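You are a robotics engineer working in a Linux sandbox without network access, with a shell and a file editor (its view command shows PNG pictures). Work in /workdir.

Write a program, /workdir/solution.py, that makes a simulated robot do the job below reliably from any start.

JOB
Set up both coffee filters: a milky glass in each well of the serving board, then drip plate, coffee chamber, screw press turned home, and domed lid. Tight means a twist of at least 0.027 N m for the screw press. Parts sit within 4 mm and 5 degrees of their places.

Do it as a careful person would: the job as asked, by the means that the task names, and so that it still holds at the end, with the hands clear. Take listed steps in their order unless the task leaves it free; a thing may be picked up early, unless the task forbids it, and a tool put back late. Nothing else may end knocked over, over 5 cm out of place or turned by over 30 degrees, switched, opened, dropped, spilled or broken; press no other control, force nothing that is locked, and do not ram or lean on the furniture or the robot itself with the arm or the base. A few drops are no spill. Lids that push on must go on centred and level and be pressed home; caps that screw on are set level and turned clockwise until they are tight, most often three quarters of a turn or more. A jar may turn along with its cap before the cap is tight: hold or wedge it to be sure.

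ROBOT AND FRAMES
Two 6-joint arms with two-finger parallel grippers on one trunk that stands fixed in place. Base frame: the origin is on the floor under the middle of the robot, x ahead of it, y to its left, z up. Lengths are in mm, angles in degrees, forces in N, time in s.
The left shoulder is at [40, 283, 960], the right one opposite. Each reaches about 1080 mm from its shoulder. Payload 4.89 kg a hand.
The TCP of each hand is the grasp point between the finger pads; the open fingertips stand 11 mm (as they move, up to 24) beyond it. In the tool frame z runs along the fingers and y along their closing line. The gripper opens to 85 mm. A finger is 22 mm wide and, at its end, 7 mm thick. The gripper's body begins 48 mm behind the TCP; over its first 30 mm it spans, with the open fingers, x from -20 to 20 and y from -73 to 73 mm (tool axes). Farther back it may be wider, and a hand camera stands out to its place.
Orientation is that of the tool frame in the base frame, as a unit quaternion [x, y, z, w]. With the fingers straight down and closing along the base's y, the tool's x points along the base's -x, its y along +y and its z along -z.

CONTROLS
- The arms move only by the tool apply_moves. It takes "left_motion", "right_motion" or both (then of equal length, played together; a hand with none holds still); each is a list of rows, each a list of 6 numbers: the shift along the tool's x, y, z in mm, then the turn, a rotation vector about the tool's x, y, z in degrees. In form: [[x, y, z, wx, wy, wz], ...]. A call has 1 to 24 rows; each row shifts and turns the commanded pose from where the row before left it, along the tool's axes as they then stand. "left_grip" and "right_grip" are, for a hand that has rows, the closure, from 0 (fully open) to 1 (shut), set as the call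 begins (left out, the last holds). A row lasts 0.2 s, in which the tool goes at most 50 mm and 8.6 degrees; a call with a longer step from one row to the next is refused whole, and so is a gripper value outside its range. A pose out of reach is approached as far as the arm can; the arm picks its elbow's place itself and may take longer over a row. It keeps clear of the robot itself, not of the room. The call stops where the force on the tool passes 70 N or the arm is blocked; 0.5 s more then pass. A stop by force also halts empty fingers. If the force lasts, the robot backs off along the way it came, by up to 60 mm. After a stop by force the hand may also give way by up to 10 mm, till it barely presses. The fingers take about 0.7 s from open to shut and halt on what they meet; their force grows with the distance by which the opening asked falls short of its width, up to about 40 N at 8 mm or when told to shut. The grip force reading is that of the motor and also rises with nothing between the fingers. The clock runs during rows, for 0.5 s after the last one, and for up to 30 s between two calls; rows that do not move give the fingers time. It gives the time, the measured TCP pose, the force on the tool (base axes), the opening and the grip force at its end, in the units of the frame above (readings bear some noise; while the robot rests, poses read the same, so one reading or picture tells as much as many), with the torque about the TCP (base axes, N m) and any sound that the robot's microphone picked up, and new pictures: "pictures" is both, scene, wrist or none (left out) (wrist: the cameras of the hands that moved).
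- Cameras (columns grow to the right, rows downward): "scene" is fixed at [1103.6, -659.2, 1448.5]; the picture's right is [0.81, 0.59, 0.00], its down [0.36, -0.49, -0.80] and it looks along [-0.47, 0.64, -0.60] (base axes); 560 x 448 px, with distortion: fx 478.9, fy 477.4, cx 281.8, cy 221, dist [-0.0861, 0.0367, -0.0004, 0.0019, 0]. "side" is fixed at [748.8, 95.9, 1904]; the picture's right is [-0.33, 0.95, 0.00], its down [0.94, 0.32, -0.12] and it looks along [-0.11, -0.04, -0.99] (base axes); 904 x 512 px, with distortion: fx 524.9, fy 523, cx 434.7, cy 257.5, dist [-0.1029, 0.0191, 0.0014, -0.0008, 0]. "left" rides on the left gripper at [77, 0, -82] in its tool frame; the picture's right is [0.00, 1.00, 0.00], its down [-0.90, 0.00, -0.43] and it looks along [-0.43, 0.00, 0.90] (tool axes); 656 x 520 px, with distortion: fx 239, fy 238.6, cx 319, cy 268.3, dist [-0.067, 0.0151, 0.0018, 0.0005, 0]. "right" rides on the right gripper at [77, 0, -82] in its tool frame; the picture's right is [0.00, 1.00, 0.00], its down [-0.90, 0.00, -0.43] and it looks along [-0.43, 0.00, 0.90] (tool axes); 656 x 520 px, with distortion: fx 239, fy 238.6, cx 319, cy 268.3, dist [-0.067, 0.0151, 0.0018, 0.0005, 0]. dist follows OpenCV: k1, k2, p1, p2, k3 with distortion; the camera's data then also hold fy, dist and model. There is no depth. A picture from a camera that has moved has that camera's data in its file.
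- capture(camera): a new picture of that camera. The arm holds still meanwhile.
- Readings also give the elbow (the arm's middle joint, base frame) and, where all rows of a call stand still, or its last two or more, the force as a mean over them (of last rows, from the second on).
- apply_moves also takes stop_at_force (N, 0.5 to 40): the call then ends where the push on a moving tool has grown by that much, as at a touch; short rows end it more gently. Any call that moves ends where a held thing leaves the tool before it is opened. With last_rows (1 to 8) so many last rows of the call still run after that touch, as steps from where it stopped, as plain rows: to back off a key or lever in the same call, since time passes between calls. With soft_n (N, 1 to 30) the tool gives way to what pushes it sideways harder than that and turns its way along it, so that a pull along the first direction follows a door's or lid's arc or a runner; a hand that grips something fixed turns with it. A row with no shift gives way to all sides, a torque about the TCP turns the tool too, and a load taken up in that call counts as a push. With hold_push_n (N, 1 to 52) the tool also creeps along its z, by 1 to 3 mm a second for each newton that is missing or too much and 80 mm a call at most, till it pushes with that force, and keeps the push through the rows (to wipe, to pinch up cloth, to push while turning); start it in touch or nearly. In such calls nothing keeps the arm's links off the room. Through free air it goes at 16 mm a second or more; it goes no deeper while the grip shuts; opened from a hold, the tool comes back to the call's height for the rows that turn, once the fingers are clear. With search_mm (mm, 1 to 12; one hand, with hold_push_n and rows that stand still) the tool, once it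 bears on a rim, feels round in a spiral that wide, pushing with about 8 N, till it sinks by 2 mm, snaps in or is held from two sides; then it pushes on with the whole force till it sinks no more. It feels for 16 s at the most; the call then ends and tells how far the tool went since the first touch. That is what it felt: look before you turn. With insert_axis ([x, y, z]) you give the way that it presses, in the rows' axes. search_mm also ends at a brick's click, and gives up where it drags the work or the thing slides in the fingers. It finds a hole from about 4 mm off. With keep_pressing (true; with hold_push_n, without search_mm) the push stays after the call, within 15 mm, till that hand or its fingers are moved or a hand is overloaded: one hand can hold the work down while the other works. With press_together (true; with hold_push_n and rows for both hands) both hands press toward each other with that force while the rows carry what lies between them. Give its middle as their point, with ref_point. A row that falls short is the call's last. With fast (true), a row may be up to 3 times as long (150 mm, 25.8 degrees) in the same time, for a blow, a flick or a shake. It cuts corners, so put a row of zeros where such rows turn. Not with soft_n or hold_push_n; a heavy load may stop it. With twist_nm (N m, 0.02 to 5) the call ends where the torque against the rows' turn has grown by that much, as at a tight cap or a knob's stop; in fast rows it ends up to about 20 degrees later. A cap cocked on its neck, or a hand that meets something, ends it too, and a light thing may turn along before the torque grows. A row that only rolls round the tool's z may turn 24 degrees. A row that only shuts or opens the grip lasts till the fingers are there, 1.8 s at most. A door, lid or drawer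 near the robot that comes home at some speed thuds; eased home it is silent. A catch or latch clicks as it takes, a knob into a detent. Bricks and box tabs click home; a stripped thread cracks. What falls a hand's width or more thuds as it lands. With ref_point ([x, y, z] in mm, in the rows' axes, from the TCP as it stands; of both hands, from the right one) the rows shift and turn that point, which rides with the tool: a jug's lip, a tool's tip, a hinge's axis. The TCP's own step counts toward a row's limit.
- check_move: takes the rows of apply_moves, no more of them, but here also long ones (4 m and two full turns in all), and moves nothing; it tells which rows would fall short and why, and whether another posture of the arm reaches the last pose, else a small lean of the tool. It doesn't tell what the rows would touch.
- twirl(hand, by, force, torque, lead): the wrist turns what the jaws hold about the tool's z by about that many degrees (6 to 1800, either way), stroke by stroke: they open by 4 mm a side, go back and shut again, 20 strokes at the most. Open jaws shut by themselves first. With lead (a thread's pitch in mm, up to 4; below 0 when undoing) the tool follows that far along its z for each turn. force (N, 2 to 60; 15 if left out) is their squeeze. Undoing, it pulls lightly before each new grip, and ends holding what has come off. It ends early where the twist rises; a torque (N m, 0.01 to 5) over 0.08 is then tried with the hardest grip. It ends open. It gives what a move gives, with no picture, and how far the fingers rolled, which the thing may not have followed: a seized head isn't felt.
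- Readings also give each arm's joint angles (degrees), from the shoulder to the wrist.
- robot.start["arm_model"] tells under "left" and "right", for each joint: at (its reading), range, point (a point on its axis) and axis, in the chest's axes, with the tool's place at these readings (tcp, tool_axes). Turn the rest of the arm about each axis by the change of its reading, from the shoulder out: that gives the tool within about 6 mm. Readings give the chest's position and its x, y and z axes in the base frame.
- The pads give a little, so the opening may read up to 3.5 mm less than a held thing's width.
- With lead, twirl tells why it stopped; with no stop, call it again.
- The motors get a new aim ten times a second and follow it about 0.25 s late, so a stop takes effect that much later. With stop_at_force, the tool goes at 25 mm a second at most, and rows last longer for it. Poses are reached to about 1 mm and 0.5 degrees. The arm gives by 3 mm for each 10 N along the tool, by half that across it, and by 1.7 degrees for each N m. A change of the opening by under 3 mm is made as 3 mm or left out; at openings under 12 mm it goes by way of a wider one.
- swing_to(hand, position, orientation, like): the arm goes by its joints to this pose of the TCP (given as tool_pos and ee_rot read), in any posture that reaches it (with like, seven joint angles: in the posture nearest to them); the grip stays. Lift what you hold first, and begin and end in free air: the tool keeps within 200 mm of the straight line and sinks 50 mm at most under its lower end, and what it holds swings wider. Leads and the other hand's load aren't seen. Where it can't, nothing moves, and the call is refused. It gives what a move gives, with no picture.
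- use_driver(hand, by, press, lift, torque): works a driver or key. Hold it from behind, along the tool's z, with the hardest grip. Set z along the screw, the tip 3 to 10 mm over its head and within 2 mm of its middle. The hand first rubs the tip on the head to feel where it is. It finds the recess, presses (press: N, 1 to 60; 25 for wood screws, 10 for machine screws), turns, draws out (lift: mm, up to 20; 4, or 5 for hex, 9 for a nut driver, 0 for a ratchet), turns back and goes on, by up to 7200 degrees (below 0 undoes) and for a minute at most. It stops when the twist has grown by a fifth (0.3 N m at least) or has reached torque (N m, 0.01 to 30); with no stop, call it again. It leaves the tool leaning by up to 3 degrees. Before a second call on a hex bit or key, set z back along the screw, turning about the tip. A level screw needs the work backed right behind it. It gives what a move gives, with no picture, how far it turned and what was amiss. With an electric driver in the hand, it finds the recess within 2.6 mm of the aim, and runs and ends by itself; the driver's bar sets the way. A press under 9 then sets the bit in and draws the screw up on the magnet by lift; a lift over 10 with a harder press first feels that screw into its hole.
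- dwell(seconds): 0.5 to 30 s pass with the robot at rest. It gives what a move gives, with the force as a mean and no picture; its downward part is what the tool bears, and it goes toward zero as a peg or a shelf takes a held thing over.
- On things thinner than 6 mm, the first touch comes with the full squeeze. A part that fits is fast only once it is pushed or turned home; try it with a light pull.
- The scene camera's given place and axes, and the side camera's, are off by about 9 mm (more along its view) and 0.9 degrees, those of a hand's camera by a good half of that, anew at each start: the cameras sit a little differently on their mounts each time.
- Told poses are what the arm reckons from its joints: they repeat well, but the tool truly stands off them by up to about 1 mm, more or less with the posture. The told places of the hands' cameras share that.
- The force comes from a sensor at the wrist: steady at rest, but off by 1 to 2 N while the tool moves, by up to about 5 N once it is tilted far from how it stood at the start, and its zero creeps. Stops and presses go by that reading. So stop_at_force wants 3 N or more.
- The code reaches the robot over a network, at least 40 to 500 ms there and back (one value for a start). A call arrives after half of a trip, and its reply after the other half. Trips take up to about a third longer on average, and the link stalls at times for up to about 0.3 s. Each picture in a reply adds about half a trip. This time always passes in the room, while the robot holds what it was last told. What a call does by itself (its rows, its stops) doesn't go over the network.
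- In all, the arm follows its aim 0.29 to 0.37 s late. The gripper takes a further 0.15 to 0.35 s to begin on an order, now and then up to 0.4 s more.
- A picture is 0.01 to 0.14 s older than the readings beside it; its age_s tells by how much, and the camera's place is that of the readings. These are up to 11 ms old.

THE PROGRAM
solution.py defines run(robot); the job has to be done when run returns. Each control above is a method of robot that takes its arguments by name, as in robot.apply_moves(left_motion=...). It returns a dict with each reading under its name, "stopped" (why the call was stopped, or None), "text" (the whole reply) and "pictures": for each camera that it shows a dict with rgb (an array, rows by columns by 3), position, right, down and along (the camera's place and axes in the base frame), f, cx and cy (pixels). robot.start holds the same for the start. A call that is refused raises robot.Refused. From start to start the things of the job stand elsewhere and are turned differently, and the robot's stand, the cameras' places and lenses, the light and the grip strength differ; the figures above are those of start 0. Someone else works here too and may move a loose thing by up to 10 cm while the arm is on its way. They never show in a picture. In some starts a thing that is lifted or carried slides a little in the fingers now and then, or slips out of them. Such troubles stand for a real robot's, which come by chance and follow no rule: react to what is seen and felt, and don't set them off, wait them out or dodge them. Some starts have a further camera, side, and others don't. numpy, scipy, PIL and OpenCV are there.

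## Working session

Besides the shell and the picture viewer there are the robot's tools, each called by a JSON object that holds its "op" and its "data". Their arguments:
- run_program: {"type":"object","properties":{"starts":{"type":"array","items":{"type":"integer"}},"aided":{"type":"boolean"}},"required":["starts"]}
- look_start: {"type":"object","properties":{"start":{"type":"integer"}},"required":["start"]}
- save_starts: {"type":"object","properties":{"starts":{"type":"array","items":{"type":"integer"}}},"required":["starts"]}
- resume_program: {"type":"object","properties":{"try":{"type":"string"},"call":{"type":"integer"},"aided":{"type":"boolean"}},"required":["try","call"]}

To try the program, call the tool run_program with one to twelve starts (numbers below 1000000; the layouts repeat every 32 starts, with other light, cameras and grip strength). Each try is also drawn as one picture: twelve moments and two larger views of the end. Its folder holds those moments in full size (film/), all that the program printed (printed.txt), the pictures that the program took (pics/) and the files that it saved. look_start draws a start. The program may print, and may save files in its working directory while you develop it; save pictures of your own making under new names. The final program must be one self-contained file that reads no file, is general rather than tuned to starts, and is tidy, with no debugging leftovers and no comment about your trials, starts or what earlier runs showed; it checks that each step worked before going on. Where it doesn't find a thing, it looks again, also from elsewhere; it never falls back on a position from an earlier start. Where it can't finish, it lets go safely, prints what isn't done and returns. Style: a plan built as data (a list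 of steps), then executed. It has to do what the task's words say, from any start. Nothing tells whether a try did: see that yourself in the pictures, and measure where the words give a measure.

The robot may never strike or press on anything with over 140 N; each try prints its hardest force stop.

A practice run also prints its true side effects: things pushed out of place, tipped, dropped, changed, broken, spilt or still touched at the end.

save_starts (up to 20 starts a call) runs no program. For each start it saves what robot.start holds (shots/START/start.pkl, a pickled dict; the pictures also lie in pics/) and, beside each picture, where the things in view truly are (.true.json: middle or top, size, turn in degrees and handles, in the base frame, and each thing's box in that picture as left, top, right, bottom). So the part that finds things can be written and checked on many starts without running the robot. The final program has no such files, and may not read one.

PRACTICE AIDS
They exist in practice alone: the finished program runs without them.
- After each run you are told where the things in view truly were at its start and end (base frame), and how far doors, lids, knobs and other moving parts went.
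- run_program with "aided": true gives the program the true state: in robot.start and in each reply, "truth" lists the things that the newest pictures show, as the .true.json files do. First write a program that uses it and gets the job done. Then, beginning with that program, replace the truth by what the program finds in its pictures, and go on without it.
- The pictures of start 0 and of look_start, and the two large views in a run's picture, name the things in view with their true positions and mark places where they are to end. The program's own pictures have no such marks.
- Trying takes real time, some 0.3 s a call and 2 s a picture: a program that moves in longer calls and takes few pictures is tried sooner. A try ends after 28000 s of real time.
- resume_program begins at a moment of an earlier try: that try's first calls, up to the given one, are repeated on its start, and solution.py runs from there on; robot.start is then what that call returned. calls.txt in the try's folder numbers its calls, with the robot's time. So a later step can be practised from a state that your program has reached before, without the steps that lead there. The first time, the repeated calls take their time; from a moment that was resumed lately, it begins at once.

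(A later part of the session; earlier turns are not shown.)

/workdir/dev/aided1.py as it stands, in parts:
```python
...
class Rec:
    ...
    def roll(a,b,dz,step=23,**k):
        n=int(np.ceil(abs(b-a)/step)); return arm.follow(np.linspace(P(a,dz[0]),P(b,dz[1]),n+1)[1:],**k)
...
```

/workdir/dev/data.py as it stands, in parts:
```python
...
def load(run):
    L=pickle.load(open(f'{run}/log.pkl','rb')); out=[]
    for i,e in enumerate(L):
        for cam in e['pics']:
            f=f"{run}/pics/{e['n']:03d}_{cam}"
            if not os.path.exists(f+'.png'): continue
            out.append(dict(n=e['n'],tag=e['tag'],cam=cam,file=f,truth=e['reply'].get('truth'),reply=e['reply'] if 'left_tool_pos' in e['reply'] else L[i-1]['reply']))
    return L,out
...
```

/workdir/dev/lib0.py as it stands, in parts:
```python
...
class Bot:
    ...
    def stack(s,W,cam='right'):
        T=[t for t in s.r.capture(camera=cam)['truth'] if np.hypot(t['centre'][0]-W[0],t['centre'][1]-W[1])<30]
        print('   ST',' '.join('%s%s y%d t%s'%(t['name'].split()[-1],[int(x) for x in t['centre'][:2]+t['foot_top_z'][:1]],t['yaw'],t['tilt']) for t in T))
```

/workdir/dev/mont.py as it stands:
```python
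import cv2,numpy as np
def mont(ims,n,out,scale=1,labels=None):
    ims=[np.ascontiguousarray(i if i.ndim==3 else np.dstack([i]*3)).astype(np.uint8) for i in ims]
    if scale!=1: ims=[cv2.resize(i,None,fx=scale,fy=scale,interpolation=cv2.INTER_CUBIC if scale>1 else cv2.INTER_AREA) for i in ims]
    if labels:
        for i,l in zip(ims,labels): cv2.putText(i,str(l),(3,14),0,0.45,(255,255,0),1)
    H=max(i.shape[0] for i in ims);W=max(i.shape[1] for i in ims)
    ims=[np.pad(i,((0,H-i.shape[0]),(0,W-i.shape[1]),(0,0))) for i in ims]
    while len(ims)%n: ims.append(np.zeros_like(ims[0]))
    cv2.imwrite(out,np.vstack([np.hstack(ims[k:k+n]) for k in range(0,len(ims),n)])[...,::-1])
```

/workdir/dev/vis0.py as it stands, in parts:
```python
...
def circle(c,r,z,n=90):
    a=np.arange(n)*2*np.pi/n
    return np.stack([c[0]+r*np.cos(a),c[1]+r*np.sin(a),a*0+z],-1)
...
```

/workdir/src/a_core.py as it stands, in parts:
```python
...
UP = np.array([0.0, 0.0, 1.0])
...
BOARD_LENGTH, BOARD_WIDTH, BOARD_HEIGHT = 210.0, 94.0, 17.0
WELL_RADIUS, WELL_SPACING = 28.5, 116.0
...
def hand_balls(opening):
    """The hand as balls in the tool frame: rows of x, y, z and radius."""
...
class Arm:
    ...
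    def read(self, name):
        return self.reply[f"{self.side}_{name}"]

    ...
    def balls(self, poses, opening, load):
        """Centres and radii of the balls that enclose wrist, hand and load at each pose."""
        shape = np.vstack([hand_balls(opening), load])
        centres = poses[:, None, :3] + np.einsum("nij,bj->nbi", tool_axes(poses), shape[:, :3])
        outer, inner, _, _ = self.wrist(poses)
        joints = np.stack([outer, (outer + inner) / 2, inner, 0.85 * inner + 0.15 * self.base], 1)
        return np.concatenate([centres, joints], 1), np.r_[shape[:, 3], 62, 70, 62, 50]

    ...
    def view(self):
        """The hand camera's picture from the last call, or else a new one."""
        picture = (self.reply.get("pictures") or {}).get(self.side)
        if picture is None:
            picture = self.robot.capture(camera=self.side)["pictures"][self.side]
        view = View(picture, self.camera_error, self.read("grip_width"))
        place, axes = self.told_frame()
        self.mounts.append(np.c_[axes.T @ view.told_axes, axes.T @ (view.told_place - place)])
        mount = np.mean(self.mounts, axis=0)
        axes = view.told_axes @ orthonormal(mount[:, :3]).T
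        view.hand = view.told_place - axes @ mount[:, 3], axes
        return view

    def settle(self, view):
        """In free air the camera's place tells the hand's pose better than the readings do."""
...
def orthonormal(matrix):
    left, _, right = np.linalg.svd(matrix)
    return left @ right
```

View /workdir/v/a.png

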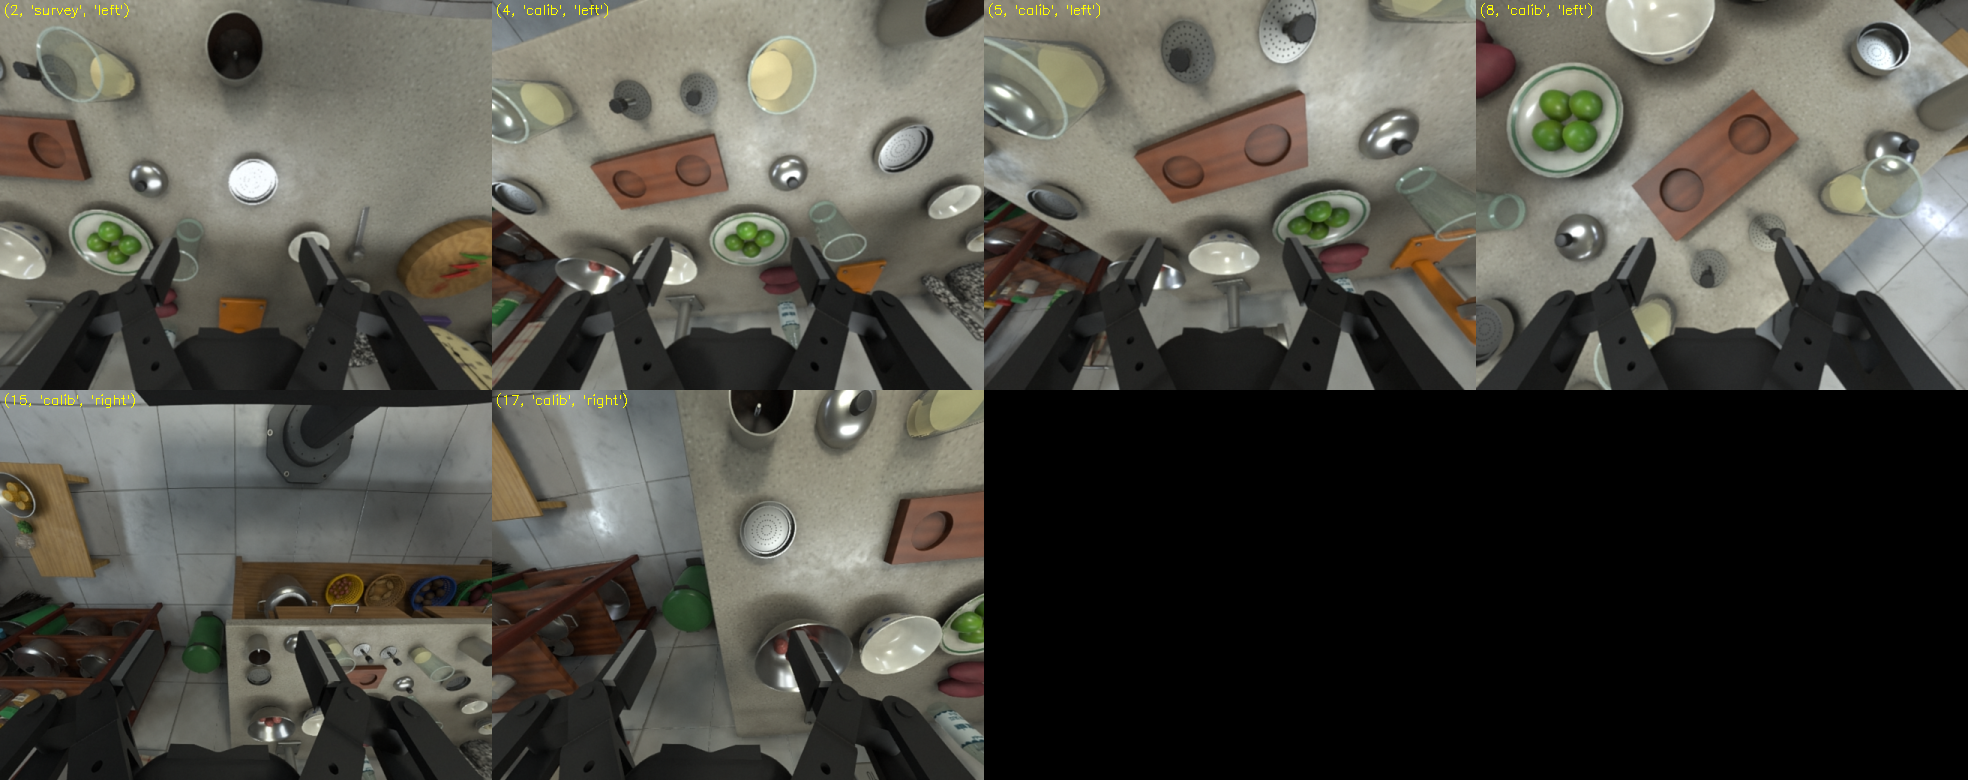

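```bash
cd /workdir && ls runs/010_start0/pics | grep png | tr '\n' ' '; python3 - <<'E'
import pickle
L=pickle.load(open('runs/010_start0/log.pkl','rb'))
print([(e['n'],e['name'][:3],e['pics']) for e in L if e['pics']])
E
head -20 runs/010_start0/calls.txt; df -h /workdir | tail -1
```

```text
000_left.png 000_right.png 000_scene.png 000_side.png 002_left.png 004_left.png 005_left.png 007_left.png 008_left.png 012_left.png 015_right.png 016_right.png 017_right.png 019_right.png 020_right.png 022_right.png 025_right.png 028_left.png 030_left.png 032_left.png 034_left.png 037_left.png 041_left.png 044_right.png 045_right.png 048_right.png 049_right.png 052_right.png 054_right.png 058_right.png 061_left.png 063_left.png 065_left.png 067_left.png 070_left.png 073_left.png 076_right.png 079_right.png 080_right.png 082_right.png 085_right.png 088_right.png 091_left.png 093_left.png 094_left.png 097_left.png 099_left.png 103_left.png 105_right.png 108_right.png 109_right.png 111_right.png 114_right.png 117_right.png 120_left.png 122_left.png 123_left.png 125_left.png 128_left.png 131_left.png 195_left.png 197_right.png 200_right.png 201_right.png 203_right.png 205_right.png 208_right.png 231_right.png 233_left.png 235_left.png 236_left.png 239_left.png 241_left.png 244_left.png 246_right.png 248_right.png 250_right.png 252_right.png 254_right.png 257_right.png [(0, 'sta', ['scene', 'right', 'left', 'side']), (2, 'app', ['left']), (3, 'app', ['left']), (4, 'app', ['left']), (5, 'app', ['left']), (6, 'app', ['left']), (8, 'app', ['left']), (10, 'cap', ['right']), (11, 'app', ['right']), (12, 'app', ['right']), (13, 'app', ['right']), (14, 'app', ['right']), (15, 'app', ['right']), (17, 'app', ['right']), (19, 'app', ['left']), (21, 'app', ['left']), (22, 'app', ['left']), (24,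 'app', ['left']), (26, 'app', ['left']), (29, 'app', ['left']), (31, 'app', ['right']), (32, 'app', ['right']), (34, 'app', ['right']), (35, 'app', ['right']), (37, 'app', ['right']), (39, 'app', ['right']), (42, 'app', ['right']), (44, 'app', ['left']), (46, 'app', ['left']), (47, 'app', ['left']), (49, 'app', ['left']), (51, 'app', ['left']), (54, 'app', ['left']), (56, 'app', ['right']), (58, 'app', ['right']), (59, 'app', ['right']), (61, 'app', ['right']), (63, 'app', ['right']), (66, 'app', ['right']), (68, 'app', ['left']), (70, 'app', ['left']), (71, 'app', ['left']), (73, 'app', ['left']), (75, 'app', ['left']), (78, 'app', ['left']), (80, 'app', ['right']), (82, 'app', ['right']), (83, 'app', ['right']), (85, 'app', ['right']), (87, 'app', ['right']), (90, 'app', ['right']), (92, 'app', ['left']), (94, 'app', ['left']), (95, 'app', ['left']), (97, 'app', ['left']), (99, 'app', ['left']), (102, 'app', ['left']), (159, 'app', ['left']), (161, 'app', ['right']), (163, 'app', ['right']), (164, 'app', ['right']), (166, 'app', ['right']), (168, 'app', ['right']), (171, 'app', ['right']), (192, 'app', ['right']), (194, 'app', ['left']), (196, 'app', ['left']), (197, 'app', ['left']), (199, 'app', ['left']), (201, 'app', ['left']), (204, 'app', ['left']), (206, 'app', ['right']), (208, 'app', ['right']), (209, 'app', ['right']), (211, 'app', ['right']), (213, 'app', ['right']), (216, 'app', ['right'])]
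1 2.1 s apply_moves
2 5.3 s apply_moves
3 8.2 s apply_moves
4 10.5 s apply_moves
5 14.8 s apply_moves
6 18.7 s apply_moves
7 24.5 s apply_moves
8 28.1 s apply_moves
9 32.4 s apply_moves
10 32.6 s capture
11 36.5 s apply_moves
12 39.3 s apply_moves
13 42.6 s apply_moves
14 46.9 s apply_moves
15 50.8 s apply_moves
16 56.4 s apply_moves
17 60.0 s apply_moves
18 63.9 s apply_moves
19 67.5 s apply_moves
20 68.6 s apply_moves
/dev/vda        252G  1.8G   80G   3% /
```

```bash
cd /workdir && cat > dev/data.py <<'E'
import pickle,json,cv2,numpy as np,glob,os
def load(run):
    L=pickle.load(open(f'{run}/log.pkl','rb')); out=[]
    files={c:sorted(glob.glob(f'{run}/pics/*_{c}.png'),key=lambda f:int(os.path.basename(f).split('_')[0])) for c in('left','right','scene','side')}
    last=L[0]['reply']
    for i,e in enumerate(L):
        if 'left_tool_pos' in e['reply']: last=e['reply']
        for cam in e['pics']:
            if not files[cam]: continue
            f=files[cam].pop(0)[:-4]
            out.append(dict(n=e['n'],tag=e['tag'],cam=cam,file=f,truth=e['reply'].get('truth'),reply=last))
    return L,out
def picture(d):
    j=json.load(open(d['file']+'.json')); j['rgb']=cv2.imread(d['file']+'.png')[...,::-1].copy(); return j
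E
cat > src/b_view.py <<'E'


# ---------------------------------------------------------------- pictures

class View:
    """A picture and its camera. The error is how the camera sits off its told place and axes."""

    def __init__(self, picture, error, opening=None):
        self.rgb = np.asarray(picture["rgb"], np.float32)
        self.told_place = np.array(picture["position"], float)
        self.told_axes = orthonormal(np.array([picture["right"], picture["down"], picture["along"]], float).T)
        self.focal = np.array([picture["f"], picture.get("fy", picture["f"])])
        self.centre = np.array([picture["cx"], picture["cy"]])
        self.distortion = np.array(picture.get("dist", np.zeros(5)), float)
        self.error, self.opening = error, opening

    def frame(self, error=None):
        error = self.error if error is None else error
        turn = Rotation.from_rotvec(error[3:], degrees=True).as_matrix()
        return self.told_place + self.told_axes @ error[:3], self.told_axes @ turn

    def distort(self, flat):
        k1, k2, p1, p2, k3 = self.distortion
        x, y = flat[..., 0], flat[..., 1]
        square = np.minimum(x * x + y * y, 4.0)
        radial = 1 + square * (k1 + square * (k2 + square * k3))
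        return np.stack([x * radial + 2 * p1 * x * y + p2 * (square + 2 * x * x),
                         y * radial + p1 * (square + 2 * y * y) + 2 * p2 * x * y], -1)

    def project(self, points, error=None):
        place, axes = self.frame(error)
        local = (points - place) @ axes
        return self.distort(local[..., :2] / np.maximum(local[..., 2:], 1.0)) * self.focal + self.centre

    def on_level(self, pixels, height):
        """Where the rays of pixels meet a level plane."""
        seen = flat = (np.asarray(pixels, float) - self.centre) / self.focal
        for _ in range(8):
            flat = flat + seen - self.distort(flat)
        place, axes = self.frame()
        rays = np.concatenate([flat, np.ones_like(flat[..., :1])], -1) @ axes.T
        return place + rays * ((height - place[2]) / np.minimum(rays[..., 2], -1e-3))[..., None]


# ---------------------------------------------------------------- finding the board

def board_corners(board):
    """The corners of a board given as x, y, the height of the counter and its turn; the upper four first."""
    along = np.array([np.cos(np.radians(board[3])), np.sin(np.radians(board[3])), 0])
    return np.array([board[:3] + a * BOARD_LENGTH / 2 * along + b * BOARD_WIDTH / 2 * np.cross(UP, along) + z * UP
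                     for z in (BOARD_HEIGHT, 0) for a, b in ((1, 1), (-1, 1), (-1, -1), (1, -1))])


def wood_patches(view):
    """The outlines of the red-brown patches in a picture."""
    red, green, blue = np.moveaxis(cv2.GaussianBlur(view.rgb, (0, 0), 1.0) + 4, -1, 0)
    wood = (red > 1.33 * green) & (red < 2.4 * green) & (green > 1.02 * blue) & (green < 1.9 * blue) & (red > 45)
    wood = cv2.morphologyEx(wood.astype(np.uint8), cv2.MORPH_OPEN, np.ones((3, 3), np.uint8))
    outlines, _ = cv2.findContours(wood, cv2.RETR_EXTERNAL, cv2.CHAIN_APPROX_NONE)
    return [outline[:, 0].astype(float) for outline in outlines if cv2.contourArea(outline) > 250]


def overlap(outline, corners):
    """How well an outline fills the hull of some pixels: intersection over union."""
    hulls = [cv2.convexHull(points.astype(np.float32)) for points in (outline, corners)]
    shared = cv2.intersectConvexConvex(*hulls)[0]
    areas = [cv2.contourArea(hull) for hull in hulls]
    return shared / (sum(areas) - shared + 1) * cv2.contourArea(outline.astype(np.float32)) / areas[0]


def board_guesses(views):
    """Places where red-brown patches have the board's shape and size, the likeliest first."""
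    patches = [wood_patches(view) for view in views]
    angles = np.radians(np.arange(0, 360, 15))
    sides = np.array([np.cos(angles), np.sin(angles)])

    def matches(board):
        for view, outlines in zip(views, patches):
            corners = view.project(board_corners(board))
            fits = [overlap(outline, corners) for outline in outlines]
            if fits and max(fits) > 0.3:
                yield max(fits), view, outlines[int(np.argmax(fits))]

    guesses = []
    for view, outlines in zip(views, patches):
        for outline in outlines:
            flat = view.on_level(outline, view.told_place[2] - 500)[:, :2]
            middle, size, turn = cv2.minAreaRect(flat.astype(np.float32))
            if not 1.5 < max(size) / (min(size) + 1) < 3:
                continue
            scale = 1.04 * BOARD_LENGTH / max(size)
            board = np.r_[view.told_place + scale * np.r_[middle - view.told_place[:2], -500] - BOARD_HEIGHT * UP,
                          turn + 90 * (size[0] < size[1])]
            for _ in range(3):
                seen = [(v, np.max(o @ sides, axis=0) + 0.5) for _, v, o in matches(board)]
                if seen:
                    board = least_squares(lambda b: np.concatenate(
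                        [np.max(v.project(board_corners(b)) @ sides, axis=0) - reach for v, reach in seen]),
                        board, loss="soft_l1", max_nfev=15).x
            guesses.append((sum(max(0, fit - 0.6) for fit, _, _ in matches(board)), board))
    return [board for fit, board in sorted(guesses, key=lambda guess: -guess[0]) if fit > 0.1]
E
cat src/a_core.py src/b_view.py > /tmp/m.py && cd /tmp && python3 - <<'E'
import pickle,time,json,numpy as np
from m import *
np.set_printoptions(suppress=True,precision=0)
for s in range(16):
    S=pickle.load(open(f'/workdir/shots/{s}/start.pkl','rb'))
    T=[t for c in('scene','side','left','right') for t in (lambda j:j if isinstance(j,list) else j.get('things',[]))(json.load(open(f'/workdir/shots/{s}/pics/000_{c}.true.json'))) if t['name']=='serving board']
    out=[]
    for cams in (('scene',),('scene','left','right'),('scene','left','right','side')):
        t=time.time(); G=board_guesses([View(S['pictures'][c],np.zeros(6)) for c in cams]); out.append((G[0] if G else None,len(G),round(time.time()-t,1)))
    print(s,T[0]['centre'] if T else None,*out)
E
```

```text
0 [855.0, -10.0, 809.0] (array([845.,  15., 779.,  90.]), 1, 0.1) (array([845.,  15., 779.,  90.]), 1, 0.2) (array([849.,  -5., 796.,  90.]), 3, 0.3)
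1 None (array([ 621., -152.,  765.,    1.]), 1, 0.0) (array([ 635., -162.,  797.,    2.]), 3, 0.3) (array([ 634., -162.,  797.,    1.]), 4, 0.5)
2 [855.0, -10.0, 809.0] (array([859., -13., 737.,  90.]), 1, 0.0) (array([859., -13., 737.,  90.]), 1, 0.2) (array([859., -13., 737.,  90.]), 1, 0.2)
3 None (array([817., -72., 750.,  90.]), 1, 0.0) (array([837., -38., 790.,  94.]), 3, 0.2) (array([841., -14., 809.,  90.]), 4, 0.3)
4 [855.0, -10.0, 809.0] (array([838.,   6., 782.,  91.]), 1, 0.0) (array([850.,  -5., 797.,  91.]), 2, 0.2) (array([851.,  -9., 797.,  91.]), 3, 0.3)
5 None (array([637., -92., 732.,   3.]), 1, 0.0) (array([691., -99., 788.,   0.]), 3, 0.2) (array([691., -99., 787.,   0.]), 4, 0.4)
6 [805.0, -60.0, 809.0] (array([804., -84., 759.,  90.]), 1, 0.0) (array([818., -87., 768.,  97.]), 1, 0.1) (array([810., -67., 789.,  91.]), 2, 0.3)
7 [805.0, -60.0, 809.0] (array([ 794., -103.,  768.,   91.]), 1, 0.0) (array([803., -69., 807.,  90.]), 3, 0.3) (array([806., -62., 805.,  90.]), 4, 0.4)
8 None (array([ 871., -136.,  770.,   90.]), 1, 0.0) (array([ 884., -149.,  761.,   94.]), 1, 0.2) (array([ 864., -115.,  788.,   90.]), 2, 0.3)
9 [805.0, 40.0, 809.0] (array([779., -28., 752.,  91.]), 2, 0.1) (array([ 1419., -1760.,   -28.,    94.]), 2, 0.2) (array([802.,  39., 808.,  90.]), 3, 0.4)
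10 None (array([874., -51., 761.,  89.]), 1, 0.0) (array([1078.,  357., -128.,   90.]), 1, 0.2) (array([863.,  -8., 785.,  90.]), 4, 0.4)
11 [805.0, -60.0, 809.0] (array([801.,   0., 750.,  88.]), 1, 0.0) (array([813., -60., 796.,  89.]), 2, 0.2) (array([812., -58., 796.,  90.]), 3, 0.3)
12 [805.0, -60.0, 809.0] (array([812., -20., 786.,  91.]), 1, 0.1) (array([820.,   3., 760.,  85.]), 2, 0.2) (array([807., -56., 812.,  90.]), 3, 0.4)
13 None (array([865.,  68., 725.,  88.]), 1, 0.1) (array([856., -18., 804.,  89.]), 3, 0.3) (array([853., -12., 805.,  89.]), 4, 0.3)
14 [805.0, -60.0, 809.0] (array([ 800., -101.,  807.,   91.]), 1, 0.0) (array([809., -72., 798.,  91.]), 3, 0.3) (array([806., -65., 799.,  91.]), 4, 0.5)
15 [805.0, -60.0, 809.0] (array([777., -19., 730.,  88.]), 2, 0.1) (array([1588.,  182.,  -92.,   92.]), 4, 0.2) (array([1588.,  182.,  -92.,   92.]), 4, 0.3)
```

```bash
cd /tmp && python3 - <<'E'
import pickle,time,json,numpy as np,sys
sys.path.insert(0,'/workdir/dev')
from mont import mont
from m import *
ims=[]
for s in (0,2,5,9,10,13,15,12):
    S=pickle.load(open(f'/workdir/shots/{s}/start.pkl','rb'))
    b=board_guesses([View(S['pictures']['scene'],np.zeros(6))])[0]
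    for c in('scene','left','right'):
        v=View(S['pictures'][c],np.zeros(6)); u=v.project(b[:3]) if c=='scene' else v.project(np.r_[{0:[855,-10],2:[855,-10],5:[690,-105],9:[805,40],10:[855,-10],13:[855,-10],15:[805,-60],12:[805,-60]}[s],800])
        x0,y0=int(u[0]-75),int(u[1]-60); M=np.array([[2,0,-2*x0],[0,2,-2*y0]],float)
        im=cv2.warpAffine(v.rgb.astype(np.uint8),M,(300,240),flags=cv2.INTER_CUBIC)
        for o in wood_patches(v):
            for p in o[::2]: cv2.circle(im,(int(2*(p[0]-x0)),int(2*(p[1]-y0))),0,(0,255,0),-1)
        ims.append(im)
mont(ims,6,'/workdir/v/a.png')
E
```

```text
(no output)
```

View /workdir/v/a.png

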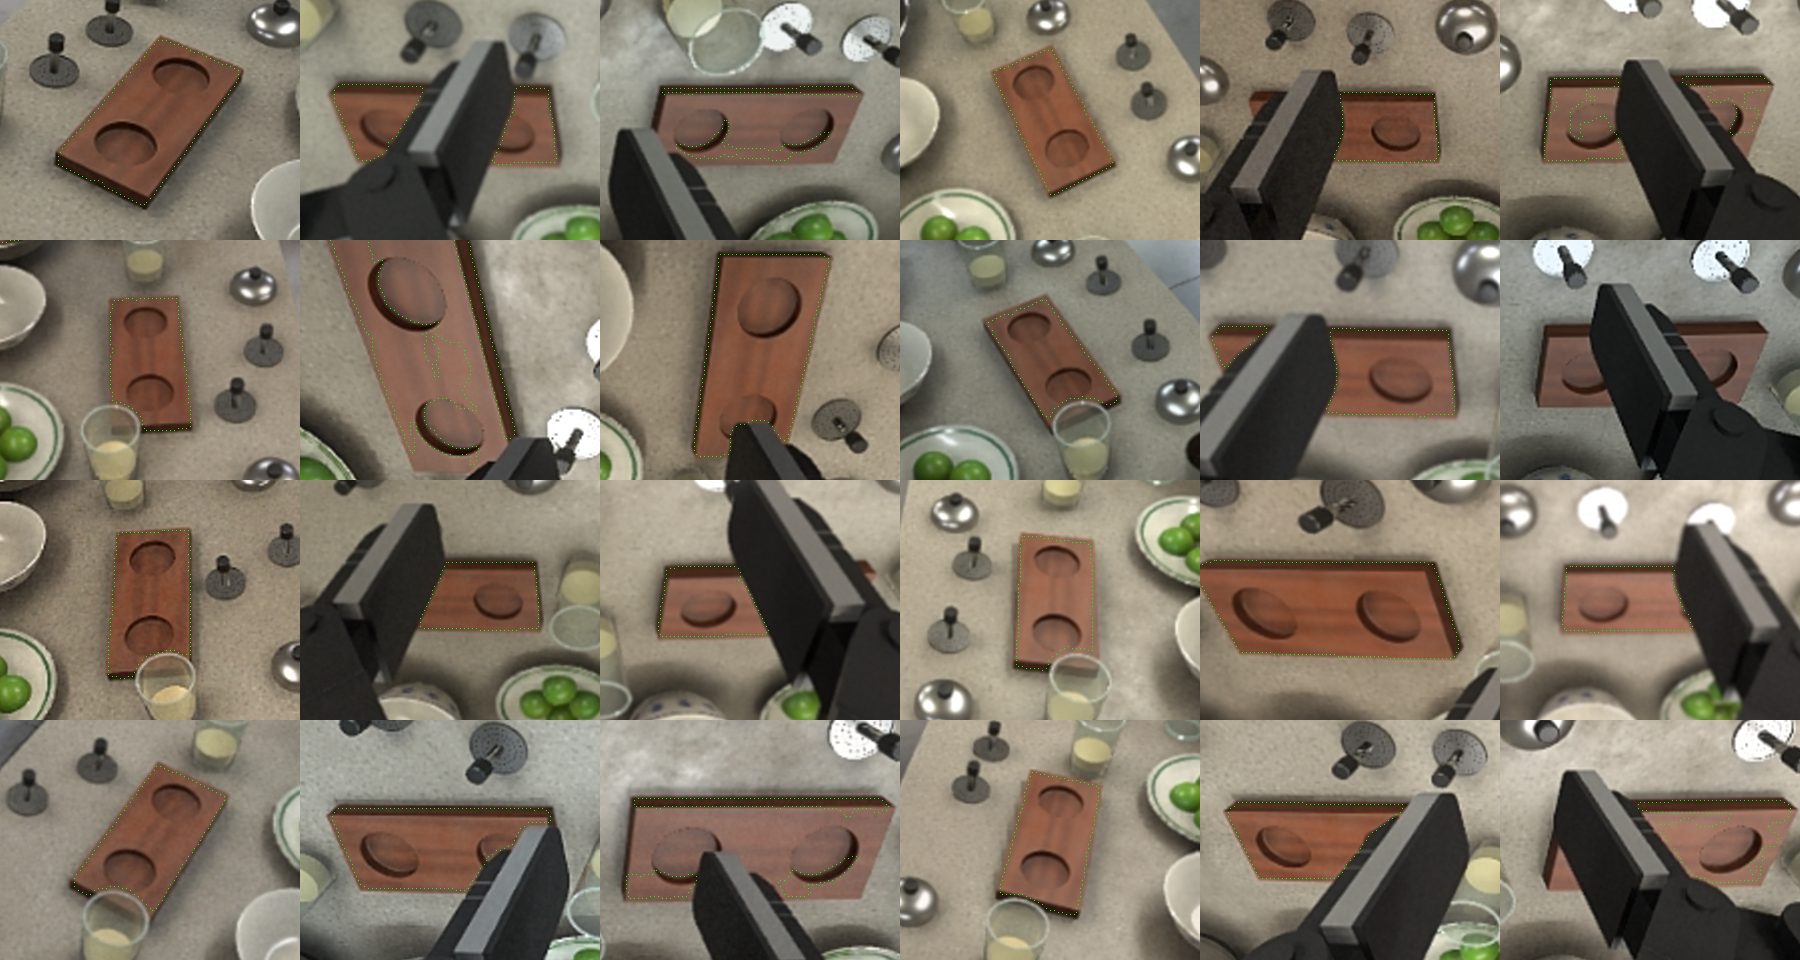

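```bash
cd /workdir && python3 - <<'E'
s=open('src/b_view.py').read()
old=s[s.index("    red, green, blue = np.moveaxis(cv2.GaussianBlur(view.rgb, (0, 0), 1.0) + 4"):s.index("    wood = cv2.morphologyEx")]
new='''    red, green, blue = np.moveaxis(np.log(cv2.GaussianBlur(view.rgb, (0, 0), 0.8) + 6), -1, 0)
    warm, yellow = red - green - np.median(red - green), green - blue - np.median(green - blue)
    wood = (warm > 0.17) & (warm < 0.9) & (yellow > -0.15) & (yellow < 0.45)
'''
s=s.replace(old,new)
s=s.replace("def board_guesses(views):","def board_guesses(views, shoulders):")
s=s.replace('''    return [board for fit, board in sorted(guesses, key=lambda guess: -guess[0]) if fit > 0.1]''','''    guesses.sort(key=lambda guess: -guess[0])
    return [board for fit, board in guesses
            if fit > 0.1 and np.min(np.linalg.norm(shoulders - board[:3], axis=1)) < 1100]''')
open('src/b_view.py','w').write(s)
E
cat src/a_core.py src/b_view.py > /tmp/m.py && cd /tmp && cat > /tmp/tb.py <<'E'
import pickle,time,json,numpy as np
from m import *
np.set_printoptions(suppress=True,precision=0)
SH=np.array([[60,420,960],[60,-420,960.]])
for s in range(16):
    S=pickle.load(open(f'/workdir/shots/{s}/start.pkl','rb'))
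    T=[t for c in('scene','side','left','right') for t in (lambda j:j if isinstance(j,list) else j.get('things',[]))(json.load(open(f'/workdir/shots/{s}/pics/000_{c}.true.json'))) if t['name']=='serving board']
    out=[]
    for cams in (('scene',),('scene','left','right'),('scene','left','right','side')):
        t=time.time(); G=board_guesses([View(S['pictures'][c],np.zeros(6)) for c in cams],SH); out.append((G[0] if G else None,len(G)))
    print(s,T[0]['centre'] if T else None,*out)
E
python3 /tmp/tb.py
```

```text
0 [855.0, -10.0, 809.0] (array([851.,  -0., 794.,  90.]), 3) (array([853.,  -5., 797.,  90.]), 4) (array([850.,  -7., 798.,  90.]), 6)
1 None (array([ 639., -145.,  785.,    1.]), 1) (array([ 635., -162.,  798.,    1.]), 3) (array([ 634., -162.,  799.,  181.]), 4)
2 [855.0, -10.0, 809.0] (array([860.,  -2., 758.,  90.]), 1) (array([863.,  10., 778.,  90.]), 1) (array([855.,  -0., 763.,  91.]), 2)
3 None (array([826., -48., 780.,  90.]), 1) (array([840., -15., 812.,  89.]), 2) (array([845.,  -7., 812.,  87.]), 3)
4 [855.0, -10.0, 809.0] (array([843.,   3., 795.,  91.]), 1) (array([851.,  -7., 797.,  91.]), 2) (array([852., -11., 797.,  91.]), 3)
5 None (array([652., -93., 751.,   3.]), 1) (array([ 685., -107.,  802.,    1.]), 3) (array([ 687., -105.,  801.,    1.]), 4)
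6 [805.0, -60.0, 809.0] (array([805., -75., 774.,  90.]), 1) (array([815., -80., 779.,  94.]), 1) (array([808., -63., 794.,  90.]), 2)
7 [805.0, -60.0, 809.0] (array([795., -92., 785.,  91.]), 1) (array([802., -70., 810.,  91.]), 2) (array([806., -61., 806.,  90.]), 3)
8 None (array([ 865., -118.,  798.,   90.]), 1) (array([ 885., -150.,  763.,   93.]), 2) (array([ 864., -115.,  789.,   90.]), 3)
9 [805.0, 40.0, 809.0] (array([793.,  10., 794.,  90.]), 2) (array([801.,  34., 811.,  90.]), 2) (array([801.,  38., 811.,  90.]), 3)
10 None (array([872., -41., 774.,  89.]), 1) (None, 0) (array([863.,  -6., 787.,  90.]), 2)
11 [805.0, -60.0, 809.0] (array([812., -41., 783.,  89.]), 2) (array([813., -62., 794.,  88.]), 3) (array([812., -59., 793.,  90.]), 4)
12 [805.0, -60.0, 809.0] (array([811., -37., 803.,  90.]), 1) (array([ 870., -179.,  705.,   97.]), 1) (array([806., -56., 808.,  90.]), 3)
13 None (array([862.,  41., 755.,  89.]), 1) (array([855., -16., 805.,  89.]), 3) (array([853., -12., 806.,  89.]), 4)
14 [805.0, -60.0, 809.0] (array([805., -90., 816.,  91.]), 1) (array([808., -71., 799.,  91.]), 3) (array([806., -65., 799.,  90.]), 4)
15 [805.0, -60.0, 809.0] (array([783., -40., 756.,  89.]), 3) (array([808., -63., 795.,  90.]), 5) (array([811., -60., 795.,  90.]), 6)
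```

```bash
cd /workdir && python3 - <<'E'
import sys; sys.path.insert(0,'dev')
from data import *; from mont import mont
L,P=load('runs/010_start0')
S=[p for p in P if p['cam']=='right' and p['tag'].split(' ')[0] in('hover','down','grip','over','set','after')][1:]
S=[p for p in S if p['tag']!='after turn']
mont([picture(p)['rgb'][60:460,128:528] for p in S],6,'v/a.png',0.82,[(p['n'],p['tag']) for p in S])
E
```

```text
(no output)
```

View /workdir/v/a.png

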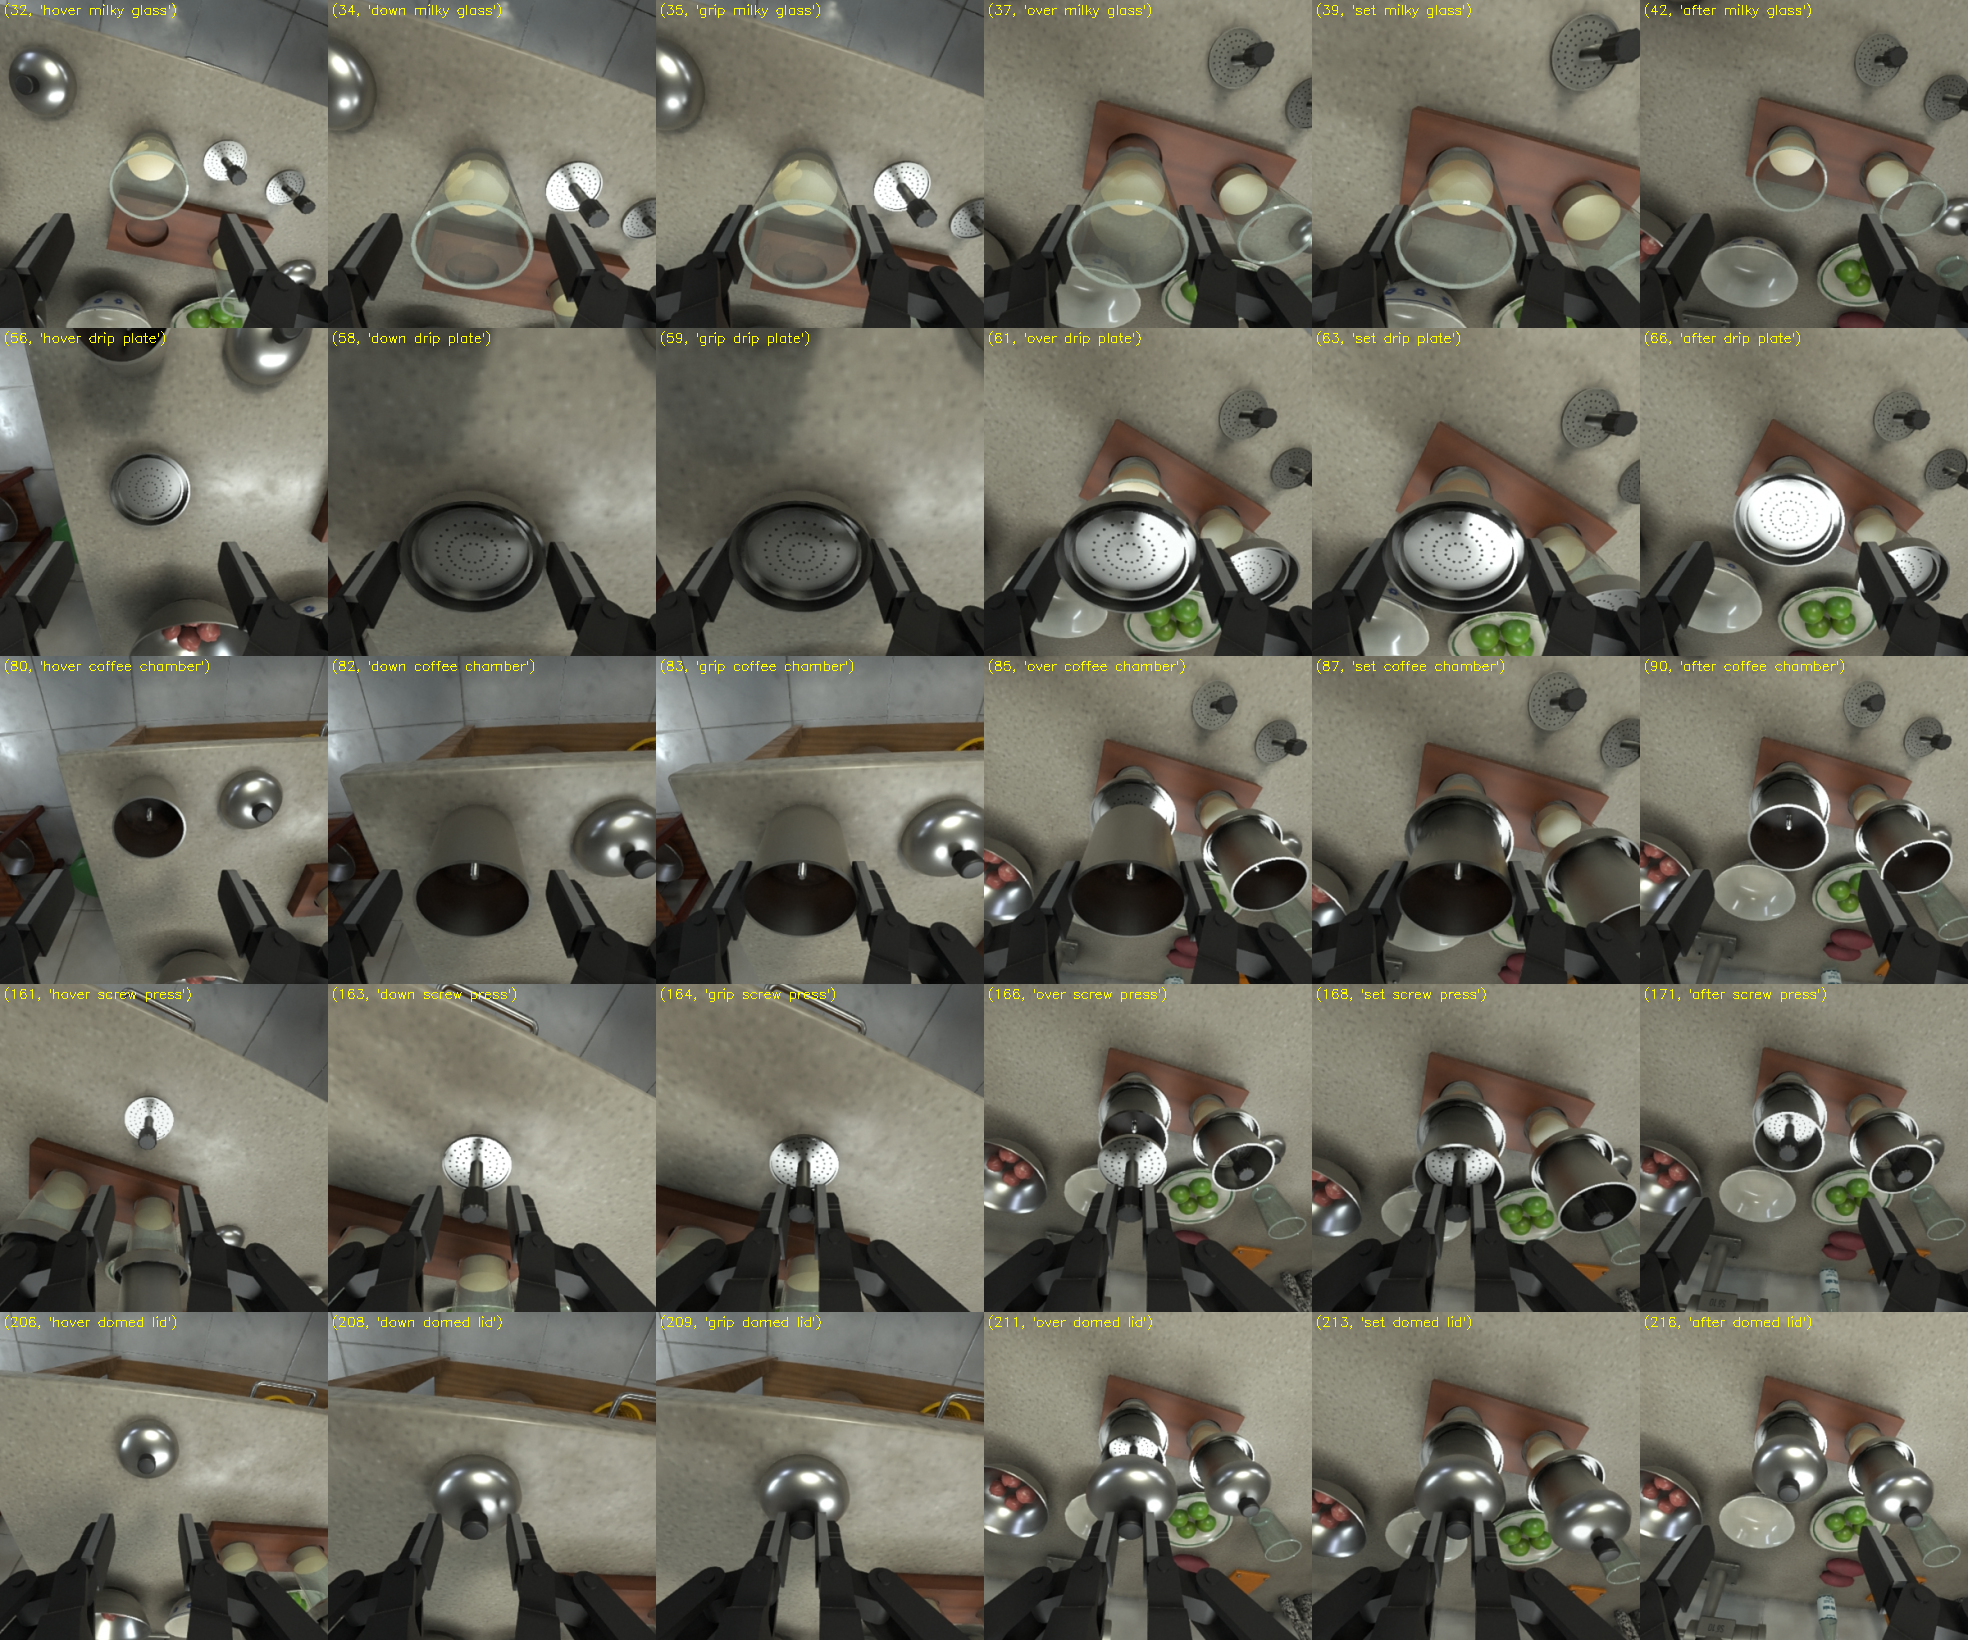

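```bash
cd /workdir && python3 - <<'E'
s=open('src/a_core.py').read()
s=s.replace('''        view = View(picture, self.camera_error, self.read("grip_width"))
''','''        view = View(picture, self.camera_error)
''')
s=s.replace('''        view.hand = view.told_place - axes @ mount[:, 3], axes
        return view
''','''        view.hand = view.told_place - axes @ mount[:, 3], axes
        view.cover(hand_balls(self.read("grip_width")))
        return view
''')
open('src/a_core.py','w').write(s)
s=open('src/b_view.py').read()
s=s.replace('''    def __init__(self, picture, error, opening=None):''','''    def __init__(self, picture, error):''')
s=s.replace('''        self.error, self.opening = error, opening
''','''        self.error = error
        self.smooth = cv2.GaussianBlur(self.rgb, (0, 0), 0.7)
        self.clear = np.pad(np.ones(np.subtract(self.rgb.shape[:2], 8), np.float32), 4)
        self.hand = None
''')
old=s[s.index("    def on_level"):s.index("# ---------------------------------------------------------------- finding the board")]
new='''    def rays(self, pixels):
        seen = flat = (np.asarray(pixels, float) - self.centre) / self.focal
        for _ in range(8):
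            flat = flat + seen - self.distort(flat)
        rays = np.concatenate([flat, np.ones_like(flat[..., :1])], -1) @ self.frame()[1].T
        return rays / np.linalg.norm(rays, axis=-1, keepdims=True)

    def on_level(self, pixels, height):
        """Where the rays of pixels meet a level plane."""
        place, rays = self.frame()[0], self.rays(pixels)
        return place + rays * ((height - place[2]) / np.minimum(rays[..., 2], -1e-3))[..., None]

    def cover(self, balls):
        """Marks what is hidden behind balls that ride on the hand."""
        place, axes = self.hand
        centres = place + balls[:, :3] @ axes.T - self.frame()[0]
        distances = np.linalg.norm(centres, axis=1)
        ahead = centres @ self.frame()[1][:, 2] > balls[:, 3] + 10
        rows, columns = self.clear.shape
        rays = self.rays(np.stack(np.meshgrid(np.arange(1.5, columns, 4), np.arange(1.5, rows, 4)), -1))
        hidden = rays @ centres[ahead].T > np.sqrt(distances[ahead] ** 2 - (balls[ahead, 3] + 1.5) ** 2)
        hidden = cv2.morphologyEx(hidden.any(-1).astype(np.uint8), cv2.MORPH_CLOSE, np.ones((7, 7), np.uint8))
        self.clear *= cv2.resize(1 - hidden.astype(np.float32), (columns, rows))

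    def edges(self, points, tangents, sense, reach):
        """Looks up to reach pixels across a predicted contour for its edge.

        The sense is 1 or -1 for a step that is brighter outside or inside, 0 for any step and 2 for a
        bright line. Returns the edge's pixels, the contour's normals and a weight for each.
        """
        pixels = self.project(points)
        along = self.project(points + 0.1 * tangents) - pixels
        normals = along[:, ::-1] * [-1, 1] / (np.linalg.norm(along, axis=1, keepdims=True) + 1e-9)
        offsets = np.arange(-reach - 1, reach + 1.01, 0.125)
        profiles = sample(self.smooth, pixels[:, None] + offsets[:, None] * normals[:, None], cv2.INTER_CUBIC)
        if sense == 2:
            strength = np.mean(2 * profiles[:, 8:-8] - profiles[:, 16:] - profiles[:, :-16], -1)
        else:
            slope = profiles[:, 12:-4] - profiles[:, 4:-12]
            strength = sense * slope.mean(-1) if sense else np.sqrt(np.mean(slope ** 2, -1))
        offsets = offsets[8:-8]
        best = np.argmax(strength * (1 - 0.3 * (offsets / reach) ** 2), axis=1)
        peak = np.maximum(strength[np.arange(len(best)), best], 0)
        weights = peak ** 2 / (peak ** 2 + 36) * (abs(offsets[best]) < reach - 0.1) * self.shows(points)
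        return pixels + offsets[best, None] * normals, normals, weights

    def shows(self, points):
        return sample(self.clear, self.project(points)[None])[0] > 0.9


def sample(image, pixels, interpolation=cv2.INTER_LINEAR):
    return cv2.remap(image, np.clip(pixels, -9, 9999).astype(np.float32), None, interpolation)


def ring(radius, height, count=48):
    """Points and tangents of a level circle, counter-clockwise."""
    angles = np.arange(count) * 2 * np.pi / count
    outward = np.stack([np.cos(angles), np.sin(angles), 0 * angles], -1)
    return radius * outward + height * UP, np.cross(UP, outward)


'''
s=s.replace(old,new)
s+='''

def wells_of(board):
    along = np.array([np.cos(np.radians(board[3])), np.sin(np.radians(board[3])), 0])
    return np.array([board[:3] + side * WELL_SPACING / 2 * along for side in (-1, 1)])


def board_contour(board):
    """Points and tangents along the rims of the wells and the upper edges of the board."""
    rim, tangents = ring(WELL_RADIUS, BOARD_HEIGHT)
    contours = [(well + rim, tangents) for well in wells_of(board)]
    corners = board_corners(board)[:4]
    for start, end in zip(corners, np.roll(corners, -1, axis=0)):
        points = start + np.linspace(0.06, 0.94, 24)[:, None] * (end - start)
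        contours.append((points, np.tile((end - start) / np.linalg.norm(end - start), (24, 1))))
    return tuple(np.vstack(part) for part in zip(*contours))


def fit_board(views, board, error=None):
    """Fits the board to its edges; given the views' shared camera error, fits that too, in place.

    Returns the board and the share of its visible contour that lies on an edge.
    """
    def misses(guess, found):
        points, trial = board_contour(guess[:4])[0], None if error is None else guess[4:]
        return np.concatenate([np.sum((view.project(points, trial) - pixels) * normals, 1) * weights
                               for view, (pixels, normals, weights) in zip(views, found)])

    def residuals(guess, found):
        return np.r_[misses(guess, found), 0.3 * guess[4:] / CAMERA_SLACK[:len(guess) - 4]]

    guess = np.r_[board, [] if error is None else error]
    for reach in (9, 7, 5, 3, 2, 1.5, 1.5):
        found = [view.edges(*board_contour(guess[:4]), 0, reach) for view in views]
        guess = least_squares(residuals, guess, args=(found,), loss="cauchy", f_scale=reach / 5, max_nfev=12).x
        if error is not None:
            error[:] = guess[4:]
    weights = np.concatenate([weights for _, _, weights in found])
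    visible = sum(view.shows(board_contour(guess[:4])[0]).sum() for view in views)
    return guess[:4], np.sum((abs(misses(guess, found)) < 0.6 * weights) & (weights > 0.3)) / max(visible, 50)
'''
s=s.replace('''class View:''','''CAMERA_SLACK = np.array([5, 5, 5, 0.5, 0.5, 0.5])


class View:''')
open('src/b_view.py','w').write(s)
E
cat >> dev/data.py <<'E'
def mkview(m,d,err):
    from scipy.spatial.transform import Rotation
    v=m.View(picture(d),err)
    if d['cam'] in('left','right'):
        r=d['reply']; c=d['cam']
        v.hand=np.array(r[c+'_tool_pos'],float),Rotation.from_quat(r[c+'_ee_rot']).as_matrix()
        v.cover(m.hand_balls(r[c+'_grip_width']))
    v.d=d
    return v
def draw(v,pts,col,im=None,sc=1):
    if im is None: im=cv2.resize((v.rgb*(0.5+0.5*v.clear[...,None])).astype(np.uint8),None,fx=sc,fy=sc,interpolation=cv2.INTER_CUBIC)
    for p in v.project(pts):
        if abs(p).max()<3000: cv2.circle(im,(int(((p[0]+.5)*sc-.5)*16),int(((p[1]+.5)*sc-.5)*16)),12,col,-1,cv2.LINE_AA,4)
    return im
E
cat src/a_core.py src/b_view.py > /tmp/m.py && cat > /tmp/tc.py <<'E'
import sys,time; sys.path[:0]=['/workdir/dev','/tmp']
from data import *; from mont import mont
import m; np.set_printoptions(suppress=True,precision=2)
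SH=np.array([[60,420,960],[60,-420,960.]])
L,P=load('/workdir/runs/010_start0'); ims=[]
sc=mkview(m,P[0],np.zeros(6))
for cam in('left','right'):
    err=np.zeros(6); V=[mkview(m,p,err) for p in P if p['cam']==cam and p['tag'] in('survey','calib')]
    t=time.time(); b=m.board_guesses(V[2:],SH)[0]; print(b,time.time()-t)
    b,q=m.fit_board(V,b,err); print(cam,b,q,err,time.time()-t)
    ims+=[draw(v,m.board_contour(b)[0],(0,255,0)) for v in V]
mont(ims,4,'/workdir/v/a.png',0.75)
E
python3 /tmp/tc.py
```

```text
[855.46 -11.89 787.94  90.87] 0.4419741630554199
left [854.55 -10.43 799.35  89.96] 0.9622285174693107 [ 0.37 -2.95 -8.68 -0.12 -0.    0.01] 0.7623698711395264
[855.75 -10.52 802.28  89.64] 0.33969640731811523
right [855.8  -10.23 799.37  89.95] 0.9631728045325779 [ 6.74 -3.09  4.81 -0.49 -0.03 -0.09] 0.6513605117797852
```

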